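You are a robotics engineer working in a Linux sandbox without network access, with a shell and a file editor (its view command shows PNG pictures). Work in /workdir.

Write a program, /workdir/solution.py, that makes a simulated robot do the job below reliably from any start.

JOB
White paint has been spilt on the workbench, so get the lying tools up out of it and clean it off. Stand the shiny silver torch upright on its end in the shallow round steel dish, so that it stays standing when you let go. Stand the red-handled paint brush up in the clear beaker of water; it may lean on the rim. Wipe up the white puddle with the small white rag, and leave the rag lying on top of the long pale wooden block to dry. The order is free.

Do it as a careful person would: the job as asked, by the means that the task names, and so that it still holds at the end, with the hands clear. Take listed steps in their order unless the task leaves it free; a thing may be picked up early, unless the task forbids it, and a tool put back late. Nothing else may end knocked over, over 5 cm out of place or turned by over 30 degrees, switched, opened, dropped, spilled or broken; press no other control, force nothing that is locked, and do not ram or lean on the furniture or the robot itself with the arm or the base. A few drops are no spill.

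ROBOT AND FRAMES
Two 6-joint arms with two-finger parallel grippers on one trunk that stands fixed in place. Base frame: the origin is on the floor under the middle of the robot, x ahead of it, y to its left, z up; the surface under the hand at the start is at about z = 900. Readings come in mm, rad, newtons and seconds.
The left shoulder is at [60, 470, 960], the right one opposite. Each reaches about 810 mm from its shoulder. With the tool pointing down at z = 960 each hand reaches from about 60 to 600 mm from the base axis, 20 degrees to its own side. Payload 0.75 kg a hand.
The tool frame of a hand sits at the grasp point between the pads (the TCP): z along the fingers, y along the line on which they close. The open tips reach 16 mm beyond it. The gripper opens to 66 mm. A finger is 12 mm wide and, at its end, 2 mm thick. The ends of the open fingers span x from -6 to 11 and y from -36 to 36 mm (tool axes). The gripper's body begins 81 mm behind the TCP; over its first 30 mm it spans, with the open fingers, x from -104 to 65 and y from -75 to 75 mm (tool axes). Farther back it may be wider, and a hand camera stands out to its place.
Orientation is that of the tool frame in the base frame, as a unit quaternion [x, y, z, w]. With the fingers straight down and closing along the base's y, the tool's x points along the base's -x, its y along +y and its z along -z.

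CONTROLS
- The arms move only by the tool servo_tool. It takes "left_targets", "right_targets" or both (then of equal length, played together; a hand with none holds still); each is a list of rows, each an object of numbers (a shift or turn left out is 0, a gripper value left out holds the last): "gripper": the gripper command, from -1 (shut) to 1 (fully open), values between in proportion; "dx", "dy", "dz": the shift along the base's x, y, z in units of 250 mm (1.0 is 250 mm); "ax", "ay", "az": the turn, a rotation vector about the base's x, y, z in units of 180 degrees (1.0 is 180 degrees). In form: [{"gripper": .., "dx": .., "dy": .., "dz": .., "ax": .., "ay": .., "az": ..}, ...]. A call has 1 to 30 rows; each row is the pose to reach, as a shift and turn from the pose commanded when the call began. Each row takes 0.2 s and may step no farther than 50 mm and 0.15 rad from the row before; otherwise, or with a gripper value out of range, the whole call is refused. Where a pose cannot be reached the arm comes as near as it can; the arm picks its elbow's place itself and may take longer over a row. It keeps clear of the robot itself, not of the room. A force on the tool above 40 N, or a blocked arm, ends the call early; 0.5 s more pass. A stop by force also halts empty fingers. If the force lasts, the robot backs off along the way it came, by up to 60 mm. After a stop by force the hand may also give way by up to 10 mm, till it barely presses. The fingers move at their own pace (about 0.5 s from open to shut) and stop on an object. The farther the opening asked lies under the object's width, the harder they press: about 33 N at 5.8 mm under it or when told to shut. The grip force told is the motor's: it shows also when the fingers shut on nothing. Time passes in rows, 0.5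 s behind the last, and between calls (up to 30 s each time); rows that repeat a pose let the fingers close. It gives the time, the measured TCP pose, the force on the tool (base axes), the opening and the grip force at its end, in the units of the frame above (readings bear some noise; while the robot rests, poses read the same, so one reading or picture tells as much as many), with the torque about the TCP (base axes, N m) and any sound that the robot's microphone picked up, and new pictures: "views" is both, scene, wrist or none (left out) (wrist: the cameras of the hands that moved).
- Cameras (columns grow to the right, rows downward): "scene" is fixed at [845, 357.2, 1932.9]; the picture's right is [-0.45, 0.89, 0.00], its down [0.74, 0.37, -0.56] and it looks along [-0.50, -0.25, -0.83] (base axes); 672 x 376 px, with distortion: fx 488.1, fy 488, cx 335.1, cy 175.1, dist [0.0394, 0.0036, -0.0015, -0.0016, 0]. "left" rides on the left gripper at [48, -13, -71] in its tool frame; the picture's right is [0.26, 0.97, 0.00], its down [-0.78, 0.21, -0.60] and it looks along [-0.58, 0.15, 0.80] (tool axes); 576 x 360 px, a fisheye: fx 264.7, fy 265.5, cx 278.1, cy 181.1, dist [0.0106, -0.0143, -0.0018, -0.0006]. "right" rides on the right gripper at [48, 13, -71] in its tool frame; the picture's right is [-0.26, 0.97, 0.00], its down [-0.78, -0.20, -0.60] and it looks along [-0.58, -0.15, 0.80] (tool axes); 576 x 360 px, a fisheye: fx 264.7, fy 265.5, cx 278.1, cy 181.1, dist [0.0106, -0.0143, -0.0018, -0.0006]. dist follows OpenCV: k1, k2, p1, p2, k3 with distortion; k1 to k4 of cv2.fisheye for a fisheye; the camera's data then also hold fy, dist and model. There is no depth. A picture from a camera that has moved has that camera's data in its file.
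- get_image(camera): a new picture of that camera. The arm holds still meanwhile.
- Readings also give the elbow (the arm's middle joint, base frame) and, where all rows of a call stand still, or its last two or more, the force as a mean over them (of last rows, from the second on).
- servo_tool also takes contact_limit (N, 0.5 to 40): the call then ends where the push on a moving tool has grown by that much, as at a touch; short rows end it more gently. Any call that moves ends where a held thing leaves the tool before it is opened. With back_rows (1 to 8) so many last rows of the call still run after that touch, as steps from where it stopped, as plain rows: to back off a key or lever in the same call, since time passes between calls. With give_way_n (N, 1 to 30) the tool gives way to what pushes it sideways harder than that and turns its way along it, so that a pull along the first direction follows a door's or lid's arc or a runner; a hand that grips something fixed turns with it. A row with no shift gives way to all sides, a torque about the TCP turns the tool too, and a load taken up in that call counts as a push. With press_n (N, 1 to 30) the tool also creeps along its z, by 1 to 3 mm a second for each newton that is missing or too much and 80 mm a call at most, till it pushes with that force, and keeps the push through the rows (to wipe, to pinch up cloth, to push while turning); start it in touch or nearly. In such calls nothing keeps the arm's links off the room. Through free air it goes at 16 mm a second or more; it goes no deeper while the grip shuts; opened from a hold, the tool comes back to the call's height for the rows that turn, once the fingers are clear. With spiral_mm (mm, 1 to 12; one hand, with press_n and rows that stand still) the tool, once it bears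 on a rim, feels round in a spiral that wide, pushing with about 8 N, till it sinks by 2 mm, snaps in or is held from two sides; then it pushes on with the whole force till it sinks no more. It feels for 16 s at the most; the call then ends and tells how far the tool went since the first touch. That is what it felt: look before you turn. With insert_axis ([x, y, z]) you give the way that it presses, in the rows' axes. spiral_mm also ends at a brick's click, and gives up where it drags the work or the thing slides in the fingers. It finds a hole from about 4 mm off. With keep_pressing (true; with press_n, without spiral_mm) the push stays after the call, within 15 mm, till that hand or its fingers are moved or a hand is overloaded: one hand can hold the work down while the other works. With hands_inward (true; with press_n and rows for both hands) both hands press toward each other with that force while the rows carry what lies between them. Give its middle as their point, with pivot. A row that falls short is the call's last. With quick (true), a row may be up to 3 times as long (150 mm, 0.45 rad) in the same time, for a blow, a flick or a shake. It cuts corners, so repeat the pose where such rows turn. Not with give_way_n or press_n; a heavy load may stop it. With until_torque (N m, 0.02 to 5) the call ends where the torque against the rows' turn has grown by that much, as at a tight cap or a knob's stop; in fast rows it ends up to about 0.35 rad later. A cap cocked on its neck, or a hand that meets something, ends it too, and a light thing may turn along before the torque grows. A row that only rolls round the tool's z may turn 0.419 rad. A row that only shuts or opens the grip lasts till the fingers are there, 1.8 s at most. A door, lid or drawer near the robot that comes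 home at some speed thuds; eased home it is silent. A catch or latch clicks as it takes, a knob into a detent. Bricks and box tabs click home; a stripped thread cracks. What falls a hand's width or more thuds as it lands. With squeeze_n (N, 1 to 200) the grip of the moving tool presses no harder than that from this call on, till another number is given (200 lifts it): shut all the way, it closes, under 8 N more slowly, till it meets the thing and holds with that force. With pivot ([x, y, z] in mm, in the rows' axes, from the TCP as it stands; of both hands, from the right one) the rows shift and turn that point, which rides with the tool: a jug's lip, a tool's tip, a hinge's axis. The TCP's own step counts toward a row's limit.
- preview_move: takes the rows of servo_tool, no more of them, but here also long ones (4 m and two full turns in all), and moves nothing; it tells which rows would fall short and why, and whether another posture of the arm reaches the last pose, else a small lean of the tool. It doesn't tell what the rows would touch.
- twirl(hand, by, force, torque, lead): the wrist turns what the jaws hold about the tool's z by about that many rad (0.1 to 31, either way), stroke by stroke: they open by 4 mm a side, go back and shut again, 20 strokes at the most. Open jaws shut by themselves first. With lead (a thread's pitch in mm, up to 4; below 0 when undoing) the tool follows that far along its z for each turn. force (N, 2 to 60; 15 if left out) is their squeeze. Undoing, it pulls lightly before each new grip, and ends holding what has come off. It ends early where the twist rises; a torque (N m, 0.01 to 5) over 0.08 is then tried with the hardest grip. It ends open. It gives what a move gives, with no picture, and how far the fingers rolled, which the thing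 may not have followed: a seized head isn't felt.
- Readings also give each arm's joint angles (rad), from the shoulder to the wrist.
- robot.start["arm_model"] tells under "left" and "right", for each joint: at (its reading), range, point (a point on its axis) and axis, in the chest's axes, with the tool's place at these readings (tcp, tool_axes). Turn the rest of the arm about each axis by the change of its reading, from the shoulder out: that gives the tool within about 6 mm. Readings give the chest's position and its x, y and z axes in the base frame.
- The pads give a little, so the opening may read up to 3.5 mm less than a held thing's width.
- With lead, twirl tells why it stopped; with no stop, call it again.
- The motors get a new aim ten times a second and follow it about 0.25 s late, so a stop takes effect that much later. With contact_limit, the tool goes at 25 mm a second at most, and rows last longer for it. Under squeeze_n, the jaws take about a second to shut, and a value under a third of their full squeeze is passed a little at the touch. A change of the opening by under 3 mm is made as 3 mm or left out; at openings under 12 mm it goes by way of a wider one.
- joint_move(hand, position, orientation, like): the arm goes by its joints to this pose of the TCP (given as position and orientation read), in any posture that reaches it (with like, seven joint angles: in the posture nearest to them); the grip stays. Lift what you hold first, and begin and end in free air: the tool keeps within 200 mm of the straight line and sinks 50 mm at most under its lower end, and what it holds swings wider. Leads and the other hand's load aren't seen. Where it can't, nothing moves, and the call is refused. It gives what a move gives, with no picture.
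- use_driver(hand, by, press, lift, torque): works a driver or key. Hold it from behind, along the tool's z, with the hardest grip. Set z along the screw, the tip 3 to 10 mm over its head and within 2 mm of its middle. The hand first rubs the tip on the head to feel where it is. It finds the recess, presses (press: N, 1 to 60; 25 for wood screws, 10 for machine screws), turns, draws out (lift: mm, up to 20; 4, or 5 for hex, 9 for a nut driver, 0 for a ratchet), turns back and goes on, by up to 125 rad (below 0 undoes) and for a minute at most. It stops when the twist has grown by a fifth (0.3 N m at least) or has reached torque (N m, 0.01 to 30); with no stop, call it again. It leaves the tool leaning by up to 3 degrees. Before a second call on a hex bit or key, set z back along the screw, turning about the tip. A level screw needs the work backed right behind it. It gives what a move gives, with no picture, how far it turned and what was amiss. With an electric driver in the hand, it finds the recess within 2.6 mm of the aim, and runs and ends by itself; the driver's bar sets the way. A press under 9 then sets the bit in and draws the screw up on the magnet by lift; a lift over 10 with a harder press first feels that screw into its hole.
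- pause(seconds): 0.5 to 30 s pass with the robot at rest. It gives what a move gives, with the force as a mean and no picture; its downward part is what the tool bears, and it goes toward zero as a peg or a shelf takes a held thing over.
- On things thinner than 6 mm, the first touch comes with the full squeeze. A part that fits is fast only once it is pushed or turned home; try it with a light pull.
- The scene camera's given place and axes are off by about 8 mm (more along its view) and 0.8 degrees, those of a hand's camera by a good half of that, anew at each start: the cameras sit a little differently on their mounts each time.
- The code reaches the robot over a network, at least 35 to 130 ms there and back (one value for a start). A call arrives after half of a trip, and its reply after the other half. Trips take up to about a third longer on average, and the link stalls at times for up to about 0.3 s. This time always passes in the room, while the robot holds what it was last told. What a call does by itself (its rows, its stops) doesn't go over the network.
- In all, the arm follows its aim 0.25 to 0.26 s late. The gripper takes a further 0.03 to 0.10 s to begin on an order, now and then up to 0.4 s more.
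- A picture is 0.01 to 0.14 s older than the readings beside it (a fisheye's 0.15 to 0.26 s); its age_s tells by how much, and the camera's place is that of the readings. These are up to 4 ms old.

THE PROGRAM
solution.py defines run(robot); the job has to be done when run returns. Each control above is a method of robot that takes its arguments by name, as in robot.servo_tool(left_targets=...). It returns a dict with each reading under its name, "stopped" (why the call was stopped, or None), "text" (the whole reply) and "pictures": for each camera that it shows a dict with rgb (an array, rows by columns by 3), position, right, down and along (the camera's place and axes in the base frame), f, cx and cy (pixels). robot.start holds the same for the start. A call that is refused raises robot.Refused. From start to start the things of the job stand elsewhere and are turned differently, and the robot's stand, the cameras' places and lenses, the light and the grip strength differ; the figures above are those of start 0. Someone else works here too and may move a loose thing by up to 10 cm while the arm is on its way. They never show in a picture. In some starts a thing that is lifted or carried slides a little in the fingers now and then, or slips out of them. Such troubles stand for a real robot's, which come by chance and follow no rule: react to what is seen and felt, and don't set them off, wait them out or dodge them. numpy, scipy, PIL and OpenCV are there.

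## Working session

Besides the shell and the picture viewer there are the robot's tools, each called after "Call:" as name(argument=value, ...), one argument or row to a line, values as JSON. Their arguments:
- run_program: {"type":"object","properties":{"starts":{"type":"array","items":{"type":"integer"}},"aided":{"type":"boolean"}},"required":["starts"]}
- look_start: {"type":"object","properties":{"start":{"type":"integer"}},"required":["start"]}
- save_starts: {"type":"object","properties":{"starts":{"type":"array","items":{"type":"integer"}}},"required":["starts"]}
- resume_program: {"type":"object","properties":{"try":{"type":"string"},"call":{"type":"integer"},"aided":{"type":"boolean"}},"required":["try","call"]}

Start 0 reads:
clock: 0.0
left_position: [275.5, 223.4, 1207.4]
left_orientation: [0.0, 1.0, 0.004, -0.003]
left_wrist_force: [0.5, 0.6, 0.8]
left_torque: [0.02, -0.02, 0.04]
left_finger_gap: 66.0
left_gripper_force: 0.0
left_joint angles: [0.853, 0.033, 0.0, 1.016, 0.0, 2.103, 0.852]
left_elbow: [105.9, 418.0, 1258.1]
right_position: [300.4, -469.9, 1158.4]
right_orientation: [0.002, 1.0, 0.001, -0.003]
right_wrist_force: [-0.5, -0.1, 0.4]
right_torque: [0.04, -0.03, 0.01]
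right_finger_gap: 66.0
right_gripper_force: 0.1
right_joint angles: [-0.002, -0.337, 0.0, 1.583, 0.002, 1.901, 0.002]
right_elbow: [17.0, -470.0, 1262.9]
chest position: [-0.2, -0.0, 959.8]
chest axes: [[1.0, 0.0, 0.0], [0.0, 1.0, 0.0], [0.0, 0.0, 1.0]]
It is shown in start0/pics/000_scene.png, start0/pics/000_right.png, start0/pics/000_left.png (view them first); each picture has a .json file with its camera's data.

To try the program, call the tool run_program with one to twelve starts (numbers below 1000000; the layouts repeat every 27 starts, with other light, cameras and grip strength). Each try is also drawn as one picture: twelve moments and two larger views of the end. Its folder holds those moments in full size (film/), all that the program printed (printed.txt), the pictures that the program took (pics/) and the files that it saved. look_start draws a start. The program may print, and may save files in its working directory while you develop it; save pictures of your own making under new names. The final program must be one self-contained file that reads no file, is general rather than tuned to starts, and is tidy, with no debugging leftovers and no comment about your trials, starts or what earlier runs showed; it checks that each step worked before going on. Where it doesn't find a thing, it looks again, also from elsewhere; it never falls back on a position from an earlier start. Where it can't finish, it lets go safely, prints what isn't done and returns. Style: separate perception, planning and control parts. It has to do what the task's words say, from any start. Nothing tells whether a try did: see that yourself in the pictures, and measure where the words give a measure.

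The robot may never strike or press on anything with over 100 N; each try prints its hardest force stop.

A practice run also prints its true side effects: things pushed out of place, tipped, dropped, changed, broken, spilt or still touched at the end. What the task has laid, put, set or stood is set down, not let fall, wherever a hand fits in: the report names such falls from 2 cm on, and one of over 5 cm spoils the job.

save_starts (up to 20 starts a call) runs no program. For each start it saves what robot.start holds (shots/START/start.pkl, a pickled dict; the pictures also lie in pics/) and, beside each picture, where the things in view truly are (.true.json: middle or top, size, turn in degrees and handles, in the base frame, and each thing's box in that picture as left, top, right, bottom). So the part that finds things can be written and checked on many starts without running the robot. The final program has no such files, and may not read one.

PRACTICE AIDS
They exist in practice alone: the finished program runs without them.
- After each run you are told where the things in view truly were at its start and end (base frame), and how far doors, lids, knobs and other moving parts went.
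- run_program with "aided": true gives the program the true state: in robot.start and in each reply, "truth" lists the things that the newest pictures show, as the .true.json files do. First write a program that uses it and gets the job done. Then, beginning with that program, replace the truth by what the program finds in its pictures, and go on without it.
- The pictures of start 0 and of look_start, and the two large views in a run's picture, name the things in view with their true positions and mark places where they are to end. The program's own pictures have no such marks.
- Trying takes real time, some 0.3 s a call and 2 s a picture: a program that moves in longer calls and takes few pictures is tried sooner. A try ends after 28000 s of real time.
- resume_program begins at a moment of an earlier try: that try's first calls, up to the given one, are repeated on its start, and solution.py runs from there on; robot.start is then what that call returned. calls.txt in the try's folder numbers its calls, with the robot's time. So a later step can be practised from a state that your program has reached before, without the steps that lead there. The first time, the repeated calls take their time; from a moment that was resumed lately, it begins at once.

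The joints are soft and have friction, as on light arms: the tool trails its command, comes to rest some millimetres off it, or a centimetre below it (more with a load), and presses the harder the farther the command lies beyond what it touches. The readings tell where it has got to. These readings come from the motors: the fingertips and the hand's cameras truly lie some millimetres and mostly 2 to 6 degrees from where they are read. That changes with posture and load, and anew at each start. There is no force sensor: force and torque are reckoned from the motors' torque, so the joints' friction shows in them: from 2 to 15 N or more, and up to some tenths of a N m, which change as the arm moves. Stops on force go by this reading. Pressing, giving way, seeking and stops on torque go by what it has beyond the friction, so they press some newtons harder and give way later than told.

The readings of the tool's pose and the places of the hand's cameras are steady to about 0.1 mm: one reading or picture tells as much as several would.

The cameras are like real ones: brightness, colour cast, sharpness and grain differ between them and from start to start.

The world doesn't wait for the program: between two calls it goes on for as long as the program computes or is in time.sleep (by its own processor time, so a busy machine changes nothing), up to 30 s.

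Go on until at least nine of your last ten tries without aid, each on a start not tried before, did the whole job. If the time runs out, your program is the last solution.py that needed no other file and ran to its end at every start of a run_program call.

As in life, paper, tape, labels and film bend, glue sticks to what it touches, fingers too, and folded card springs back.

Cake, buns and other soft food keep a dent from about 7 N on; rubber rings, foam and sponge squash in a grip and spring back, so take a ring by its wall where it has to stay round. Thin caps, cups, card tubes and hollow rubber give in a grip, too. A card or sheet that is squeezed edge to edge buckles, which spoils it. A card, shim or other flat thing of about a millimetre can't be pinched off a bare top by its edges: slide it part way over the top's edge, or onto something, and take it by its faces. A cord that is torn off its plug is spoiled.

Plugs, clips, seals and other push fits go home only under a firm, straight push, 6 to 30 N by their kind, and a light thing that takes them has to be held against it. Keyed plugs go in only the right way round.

```bash
cd /workdir; ls -laR . | head -50; cat start0/pics/*.json; nproc; python3 --version; pip list 2>/dev/null | head -50
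```

```text
.:
total 16
drwxr-xr-x  4 agent agent 4096 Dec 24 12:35 .
drwxr-xr-x 22 root  root  4096 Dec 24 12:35 ..
drwxr-xr-x  2 agent agent 4096 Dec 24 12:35 pics
drwxr-xr-x  3 agent agent 4096 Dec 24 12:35 start0

./pics:
total 8
drwxr-xr-x 2 agent agent 4096 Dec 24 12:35 .
drwxr-xr-x 4 agent agent 4096 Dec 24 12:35 ..

./start0:
total 12
drwxr-xr-x 3 agent agent 4096 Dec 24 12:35 .
drwxr-xr-x 4 agent agent 4096 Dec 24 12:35 ..
drwxr-xr-x 2 agent agent 4096 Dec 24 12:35 pics

./start0/pics:
total 948
drwxr-xr-x 2 agent agent   4096 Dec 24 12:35 .
drwxr-xr-x 3 agent agent   4096 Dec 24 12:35 ..
-rw-r--r-- 1 agent agent    274 Jan  1  1970 000_left.json
-rw-r--r-- 1 agent agent 267444 Jan  1  1970 000_left.png
-rw-r--r-- 1 agent agent    277 Jan  1  1970 000_right.json
-rw-r--r-- 1 agent agent 321479 Jan  1  1970 000_right.png
-rw-r--r-- 1 agent agent    274 Jan  1  1970 000_scene.json
-rw-r--r-- 1 agent agent 353867 Jan  1  1970 000_scene.png
{"position": [226.7, 210.6, 1278.7], "right": [-0.2544, 0.9671, 0.0096], "down": [0.7802, 0.1994, 0.5928], "along": [0.5714, 0.1583, -0.8052], "f": 264.7, "cx": 278.1, "cy": 181.1, "fy": 265.5, "dist": [0.0106, -0.0143, -0.0018, -0.0006], "model": "fisheye", "age_s": 0.223}{"position": [253.6, -457.5, 1229.9], "right": [0.2603, 0.9655, -0.0007], "down": [0.7789, -0.2095, 0.5912], "along": [0.5707, -0.1544, -0.8065], "f": 264.7, "cx": 278.1, "cy": 181.1, "fy": 265.5, "dist": [0.0106, -0.0143, -0.0018, -0.0006], "model": "fisheye", "age_s": 0.198}{"position": [845.0, 357.2, 1932.9], "right": [-0.4494, 0.8933, 0.0], "down": [0.7413, 0.3729, -0.558], "along": [-0.4985, -0.2507, -0.8299], "f": 488.1, "cx": 335.1, "cy": 175.1, "fy": 488.0, "dist": [0.0394, 0.0036, -0.0015, -0.0016, 0], "model": "radial", "age_s": 0.024}2
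Python 3.13.15
```

View /workdir/start0/pics/000_scene.png

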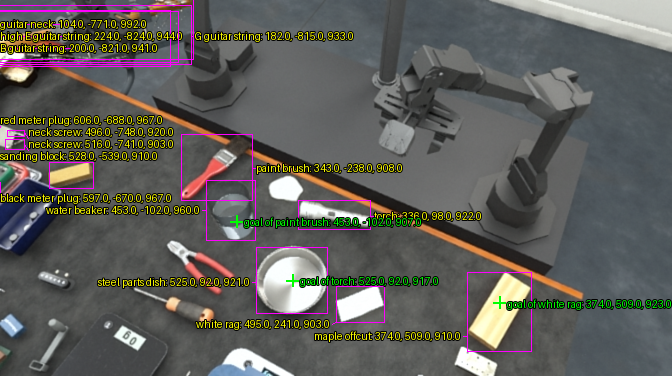

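View /workdir/start0/pics/000_right.png

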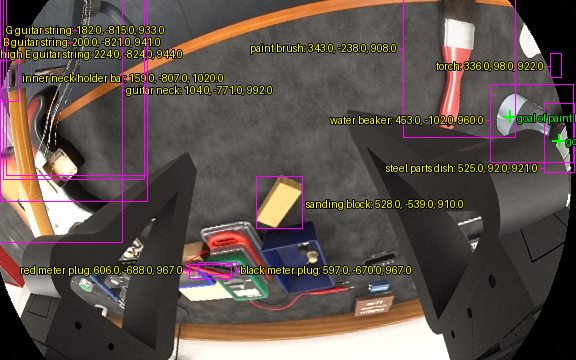

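View /workdir/start0/pics/000_left.png

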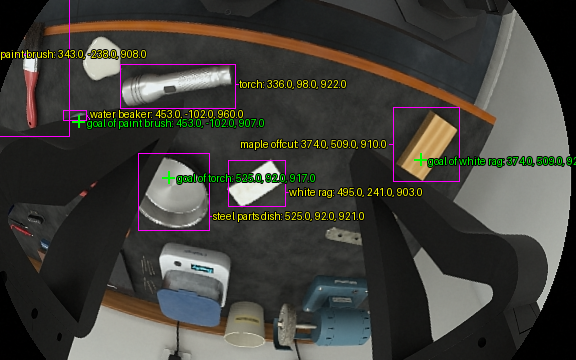

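Call:
save_starts(
  starts=[0,1,2,3,4,5,6,7,8,9,10,11,12,13,14,15,16,17,18,19],
)

```text
shots/0: start.pkl, pics/000_scene.true.json, pics/000_right.true.json, pics/000_left.true.json
shots/1: start.pkl, pics/000_scene.true.json, pics/000_right.true.json, pics/000_left.true.json
shots/2: start.pkl, pics/000_scene.true.json, pics/000_right.true.json, pics/000_left.true.json
shots/3: start.pkl, pics/000_scene.true.json, pics/000_right.true.json, pics/000_left.true.json
shots/4: start.pkl, pics/000_scene.true.json, pics/000_right.true.json, pics/000_left.true.json
shots/5: start.pkl, pics/000_scene.true.json, pics/000_right.true.json, pics/000_left.true.json
shots/6: start.pkl, pics/000_scene.true.json, pics/000_right.true.json, pics/000_left.true.json
shots/7: start.pkl, pics/000_scene.true.json, pics/000_right.true.json, pics/000_left.true.json
shots/8: start.pkl, pics/000_scene.true.json, pics/000_right.true.json, pics/000_left.true.json
shots/9: start.pkl, pics/000_scene.true.json, pics/000_right.true.json, pics/000_left.true.json
shots/10: start.pkl, pics/000_scene.true.json, pics/000_right.true.json, pics/000_left.true.json
shots/11: start.pkl, pics/000_scene.true.json, pics/000_right.true.json, pics/000_left.true.json
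shots/12: start.pkl, pics/000_scene.true.json, pics/000_right.true.json, pics/000_left.true.json
shots/13: start.pkl, pics/000_scene.true.json, pics/000_right.true.json, pics/000_left.true.json
shots/14: start.pkl, pics/000_scene.true.json, pics/000_right.true.json, pics/000_left.true.json
shots/15: start.pkl, pics/000_scene.true.json, pics/000_right.true.json, pics/000_left.true.json
shots/16: start.pkl, pics/000_scene.true.json, pics/000_right.true.json, pics/000_left.true.json
shots/17: start.pkl, pics/000_scene.true.json, pics/000_right.true.json, pics/000_left.true.json
shots/18: start.pkl, pics/000_scene.true.json, pics/000_right.true.json, pics/000_left.true.json
shots/19: start.pkl, pics/000_scene.true.json, pics/000_right.true.json, pics/000_left.true.json
```

Call:
save_starts(
  starts=[20,21,22,23,24,25,26,27,28,29,30,31,32,33,34,35,36,37,38,39],
)

```text
shots/20: start.pkl, pics/000_scene.true.json, pics/000_right.true.json, pics/000_left.true.json
shots/21: start.pkl, pics/000_scene.true.json, pics/000_right.true.json, pics/000_left.true.json
shots/22: start.pkl, pics/000_scene.true.json, pics/000_right.true.json, pics/000_left.true.json
shots/23: start.pkl, pics/000_scene.true.json, pics/000_right.true.json, pics/000_left.true.json
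shots/24: start.pkl, pics/000_scene.true.json, pics/000_right.true.json, pics/000_left.true.json
shots/25: start.pkl, pics/000_scene.true.json, pics/000_right.true.json, pics/000_left.true.json
shots/26: start.pkl, pics/000_scene.true.json, pics/000_right.true.json, pics/000_left.true.json
shots/27: start.pkl, pics/000_scene.true.json, pics/000_right.true.json, pics/000_left.true.json
shots/28: start.pkl, pics/000_scene.true.json, pics/000_right.true.json, pics/000_left.true.json
shots/29: start.pkl, pics/000_scene.true.json, pics/000_right.true.json, pics/000_left.true.json
shots/30: start.pkl, pics/000_scene.true.json, pics/000_right.true.json, pics/000_left.true.json
shots/31: start.pkl, pics/000_scene.true.json, pics/000_right.true.json, pics/000_left.true.json
shots/32: start.pkl, pics/000_scene.true.json, pics/000_right.true.json, pics/000_left.true.json
shots/33: start.pkl, pics/000_scene.true.json, pics/000_right.true.json, pics/000_left.true.json
shots/34: start.pkl, pics/000_scene.true.json, pics/000_right.true.json, pics/000_left.true.json
shots/35: start.pkl, pics/000_scene.true.json, pics/000_right.true.json, pics/000_left.true.json
shots/36: start.pkl, pics/000_scene.true.json, pics/000_right.true.json, pics/000_left.true.json
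shots/37: start.pkl, pics/000_scene.true.json, pics/000_right.true.json, pics/000_left.true.json
shots/38: start.pkl, pics/000_scene.true.json, pics/000_right.true.json, pics/000_left.true.json
shots/39: start.pkl, pics/000_scene.true.json, pics/000_right.true.json, pics/000_left.true.json
```

```bash
cd /workdir; ls -R shots/0; cat shots/0/pics/000_scene.true.json; python3 -c "
import pickle
d=pickle.load(open('shots/0/start.pkl','rb'))
for k,v in d.items():
    if k=='pictures':
        for c,p in v.items(): print(c,{a:(b.shape if hasattr(b,'shape') and b.ndim>1 else b) for a,b in p.items()})
    else: print(k,':',v)
"; python3 -c "
import numpy, scipy, cv2, PIL
print(numpy.__version__, scipy.__version__, cv2.__version__, PIL.__version__)
"; python3 -c "import matplotlib; print(matplotlib.__version__)"; python3 -c "import sklearn"; python3 -c "import torch"; free -g
```

```text
shots/0:
pics
start.pkl

shots/0/pics:
000_left.json
000_left.png
000_left.true.json
000_right.json
000_right.png
000_right.true.json
000_scene.json
000_scene.png
000_scene.true.json
{"time_s": 0.0, "things": [{"name": "torch", "centre": [336.0, 98.0, 922.0], "size": [167.0, 44.0, 44.0], "yaw": -74.0, "tilt": 0, "foot_top_z": [900.0, 944.0], "handles": [[329.0, 120.0, 918.0]], "box": [298, 200, 370, 229]}, {"name": "steel parts dish", "centre": [525.0, 92.0, 921.0], "size": [150.0, 146.0, 42.0], "yaw": -100.0, "tilt": 0, "foot_top_z": [900.0, 942.0], "box": [256, 247, 327, 313]}, {"name": "paint brush", "centre": [343.0, -238.0, 908.0], "size": [220.0, 51.0, 17.0], "yaw": 171.0, "tilt": 0, "foot_top_z": [900.0, 917.0], "handles": [[407.0, -248.0, 908.0]], "box": [181, 134, 252, 200]}, {"name": "water beaker", "centre": [453.0, -102.0, 960.0], "size": [96.0, 94.0, 120.0], "yaw": 68.0, "tilt": 0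, "foot_top_z": [900.0, 1020.0], "box": [206, 180, 255, 240]}, {"name": "white rag", "centre": [495.0, 241.0, 903.0], "corners": [[547.0, 223.0, 903.0], [475.0, 287.0, 903.0], [442.0, 257.0, 903.0], [514.0, 193.0, 903.0]], "top_z": 905.0, "own_corners": [[442.0, 257.0, 903.0], [514.0, 193.0, 903.0], [547.0, 223.0, 903.0], [475.0, 287.0, 903.0]], "lies_open": 1.0, "box": [336, 286, 384, 322]}, {"name": "maple offcut", "centre": [374.0, 509.0, 910.0], "size": [160.0, 60.0, 20.0], "yaw": -11.0, "tilt": 0, "foot_top_z": [900.0, 920.0], "box": [467, 272, 531, 351]}, {"name": "sanding block", "centre": [528.0, -539.0, 910.0], "size": [92.0, 38.0, 20.0], "yaw": -42.0, "tilt": 0, "foot_top_z": [900.0, 920.0], "box": [49, 162, 93, 188]}, {"name": "inner neck holder bar", "centre": [159.0, -807.0, 1020.0], "handles": [[147.0, -835.0, 1025.0]], "moves": "turns", "axis": [-0.91, 0.34, -0.23], "pivot": [171.0, -767.0, 1032.0], "now": -0.0, "shut_open": [0.0, 110.0]}, {"name": "guitar neck", "centre": [104.0, -771.0, 992.0], "size": [632.0, 77.0, 36.0], "yaw": -21.0, "tilt": 23, "foot_top_z": [891.0, 1093.0], "box": [-28, -9, 193, 59]}, {"name": "black meter plug", "centre": [597.0, -670.0, 967.0], "size": [59.0, 44.0, 21.0], "yaw": -86.0, "tilt": 0, "foot_top_z": [957.0, 977.0], "box": [-10, 150, -1, 171]}, {"name": "neck screw", "centre": [496.0, -748.0, 920.0], "size": [8.0, 8.0, 45.0], "yaw": -111.0, "tilt": 149, "foot_top_z": [898.0, 941.0], "box": [7, 130, 24, 136]}, {"name": "red meter plug", "centre": [606.0, -688.0, 967.0], "size": [67.0, 52.0, 21.0], "yaw": -86.0, "tilt": 0, "foot_top_z": [957.0, 977.0], "box": [-20, 148, -10, 173]}, {"name": "high E guitar string", "centre": [224.0, -824.0, 944.0], "corners": [[410.0, -1111.0, 957.0], [42.0, -665.0, 940.0], [-60.0, -681.0,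 941.0], [410.0, -1111.0, 957.0]], "top_z": 959.0, "box": [-29, 10, 170, 66]}, {"name": "B guitar string", "centre": [200.0, -821.0, 941.0], "corners": [[399.0, -1113.0, 957.0], [-56.0, -666.0, 930.0], [-95.0, -670.0, 931.0], [399.0, -1113.0, 957.0]], "top_z": 959.0, "box": [-33, 11, 178, 62]}, {"name": "G guitar string", "centre": [182.0, -815.0, 933.0], "corners": [[389.0, -1116.0, 957.0], [-92.0, -655.0, 919.0], [-130.0, -659.0, 922.0], [389.0, -1116.0, 957.0]], "top_z": 959.0, "box": [-24, 5, 191, 64]}, {"name": "neck screw", "centre": [516.0, -741.0, 903.0], "size": [8.0, 8.0, 45.0], "yaw": -110.0, "tilt": 96, "foot_top_z": [896.0, 911.0], "box": [5, 139, 24, 149]}]}stopped : None
text : clock: 0.0
left_position: [275.5, 223.4, 1207.4]
left_orientation: [0.0, 1.0, 0.004, -0.003]
left_wrist_force: [0.5, 0.6, 0.8]
left_torque: [0.02, -0.02, 0.04]
left_finger_gap: 66.0
left_gripper_force: 0.0
left_joint angles: [0.853, 0.033, 0.0, 1.016, 0.0, 2.103, 0.852]
left_elbow: [105.9, 418.0, 1258.1]
right_position: [300.4, -469.9, 1158.4]
right_orientation: [0.002, 1.0, 0.001, -0.003]
right_wrist_force: [-0.5, -0.1, 0.4]
right_torque: [0.04, -0.03, 0.01]
right_finger_gap: 66.0
right_gripper_force: 0.1
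right_joint angles: [-0.002, -0.337, 0.0, 1.583, 0.002, 1.901, 0.002]
right_elbow: [17.0, -470.0, 1262.9]
chest position: [-0.2, -0.0, 959.8]
chest axes: [[1.0, 0.0, 0.0], [0.0, 1.0, 0.0], [0.0, 0.0, 1.0]]
clock : 0.0
left_position : [275.5, 223.4, 1207.4]
left_orientation : [0.0, 1.0, 0.004, -0.003]
left_wrist_force : [0.5, 0.6, 0.8]
left_torque : [0.02, -0.02, 0.04]
left_finger_gap : 66.0
left_gripper_force : 0.0
left_joint angles : [0.853, 0.033, 0.0, 1.016, 0.0, 2.103, 0.852]
left_elbow : [105.9, 418.0, 1258.1]
right_position : [300.4, -469.9, 1158.4]
right_orientation : [0.002, 1.0, 0.001, -0.003]
right_wrist_force : [-0.5, -0.1, 0.4]
right_torque : [0.04, -0.03, 0.01]
right_finger_gap : 66.0
right_gripper_force : 0.1
right_joint angles : [-0.002, -0.337, 0.0, 1.583, 0.002, 1.901, 0.002]
right_elbow : [17.0, -470.0, 1262.9]
chest position : [-0.2, -0.0, 959.8]
chest axes : [[1.0, 0.0, 0.0], [0.0, 1.0, 0.0], [0.0, 0.0, 1.0]]
scene {'position': array([ 845. ,  357.2, 1932.9]), 'right': array([-0.4494,  0.8933,  0.    ]), 'down': array([ 0.7413,  0.3729, -0.558 ]), 'along': array([-0.4985, -0.2507, -0.8299]), 'f': 488.1, 'cx': 335.1, 'cy': 175.1, 'fy': 488.0, 'dist': array([ 0.0394,  0.0036, -0.0015, -0.0016,  0.    ]), 'model': 'radial', 'age_s': 0.024, 'rgb': (376, 672, 3)}
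right {'position': array([ 253.6, -457.5, 1229.9]), 'right': array([ 2.603e-01,  9.655e-01, -7.000e-04]), 'down': array([ 0.7789, -0.2095,  0.5912]), 'along': array([ 0.5707, -0.1544, -0.8065]), 'f': 264.7, 'cx': 278.1, 'cy': 181.1, 'fy': 265.5, 'dist': array([ 0.0106, -0.0143, -0.0018, -0.0006]), 'model': 'fisheye', 'age_s': 0.198, 'rgb': (360, 576, 3)}
left {'position': array([ 226.7,  210.6, 1278.7]), 'right': array([-0.2544,  0.9671,  0.0096]), 'down': array([0.7802, 0.1994, 0.5928]), 'along': array([ 0.5714,  0.1583, -0.8052]), 'f': 264.7, 'cx': 278.1, 'cy': 181.1, 'fy': 265.5, 'dist': array([ 0.0106, -0.0143, -0.0018, -0.0006]), 'model': 'fisheye', 'age_s': 0.223, 'rgb': (360, 576, 3)}
arm_model : {'left': {'at': [0.85329, 0.03299, 0.0, 1.01648, -0.00017, 2.10295, 0.8519], 'range': [[-3.05433, 3.05433], [-1.81514, 1.22173], [0.0, 0.0], [0.03491, 3.10669], [-3.05433, 3.05433], [-1.8326, 2.19911], [-3.05433, 3.05433]], 'point': [[60.0, 470.0, -48.0], [60.0, 470.0, 0.0], [60.0, 470.0, 0.0], [105.6, 417.7, 297.9], [219.7, 287.0, 397.5], [276.7, 221.7, 447.3], [276.0, 222.6, 342.5]], 'axis': [[0.0, 0.0, -1.0], [0.7534, 0.6575, 0.0], [0.0, 0.0, 0.0], [0.7534, 0.6575, 0.0], [-0.5702, 0.6534, -0.4979], [0.7533, 0.6576, 0.0002], [0.007, -0.0084, 0.9999]], 'slides': [False, False, False, False, False, False, False], 'tcp': [275.4, 223.4, 247.5], 'tool_axes': [[-1.0, 0.0004, 0.0062], [0.0005, 1.0, 0.0084], [-0.0062, 0.0084, -0.9999]]}, 'right': {'at': [-0.00087, -0.33632, 0.0, 1.58354, 0.00087, 1.90084, 0.00192], 'range': [[-3.05433, 3.05433], [-1.81514, 1.22173], [0.0, 0.0], [0.03491, 3.10669], [-3.05433, 3.05433], [-1.8326, 2.19911], [-3.05433, 3.05433]], 'point': [[60.0, -470.0, -48.1], [60.0, -470.0, 0.0], [60.0, -470.0, 0.0], [17.2, -470.0, 302.8], [206.8, -470.1, 366.4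], [301.6, -470.2, 398.2], [301.0, -470.1, 293.5]], 'axis': [[0.0, 0.0, 1.0], [0.0009, 1.0, 0.0], [0.0, 0.0, 0.0], [0.0009, 1.0, 0.0], [0.9481, -0.0009, 0.3179], [0.0006, 1.0, 0.0009], [-0.0065, 0.0009, -1.0]], 'slides': [False, False, False, False, False, False, False], 'tcp': [300.4, -470.0, 198.5], 'tool_axes': [[-1.0, 0.0033, 0.0058], [0.0033, 1.0, 0.0009], [-0.0057, 0.0009, -1.0]]}}
2.3.5 1.16.1 4.12.0 12.3.0
               total        used        free      shared  buff/cache   available
Mem:               3           0           3           0           0           3
Swap:              0           0           0Traceback (most recent call last):
  File "<string>", line 1, in <module>
    import matplotlib; print(matplotlib.__version__)
    ^^^^^^^^^^^^^^^^^
ModuleNotFoundError: No module named 'matplotlib'
Traceback (most recent call last):
  File "<string>", line 1, in <module>
    import sklearn
ModuleNotFoundError: No module named 'sklearn'
Traceback (most recent call last):
  File "<string>", line 1, in <module>
    import torch
ModuleNotFoundError: No module named 'torch'
```

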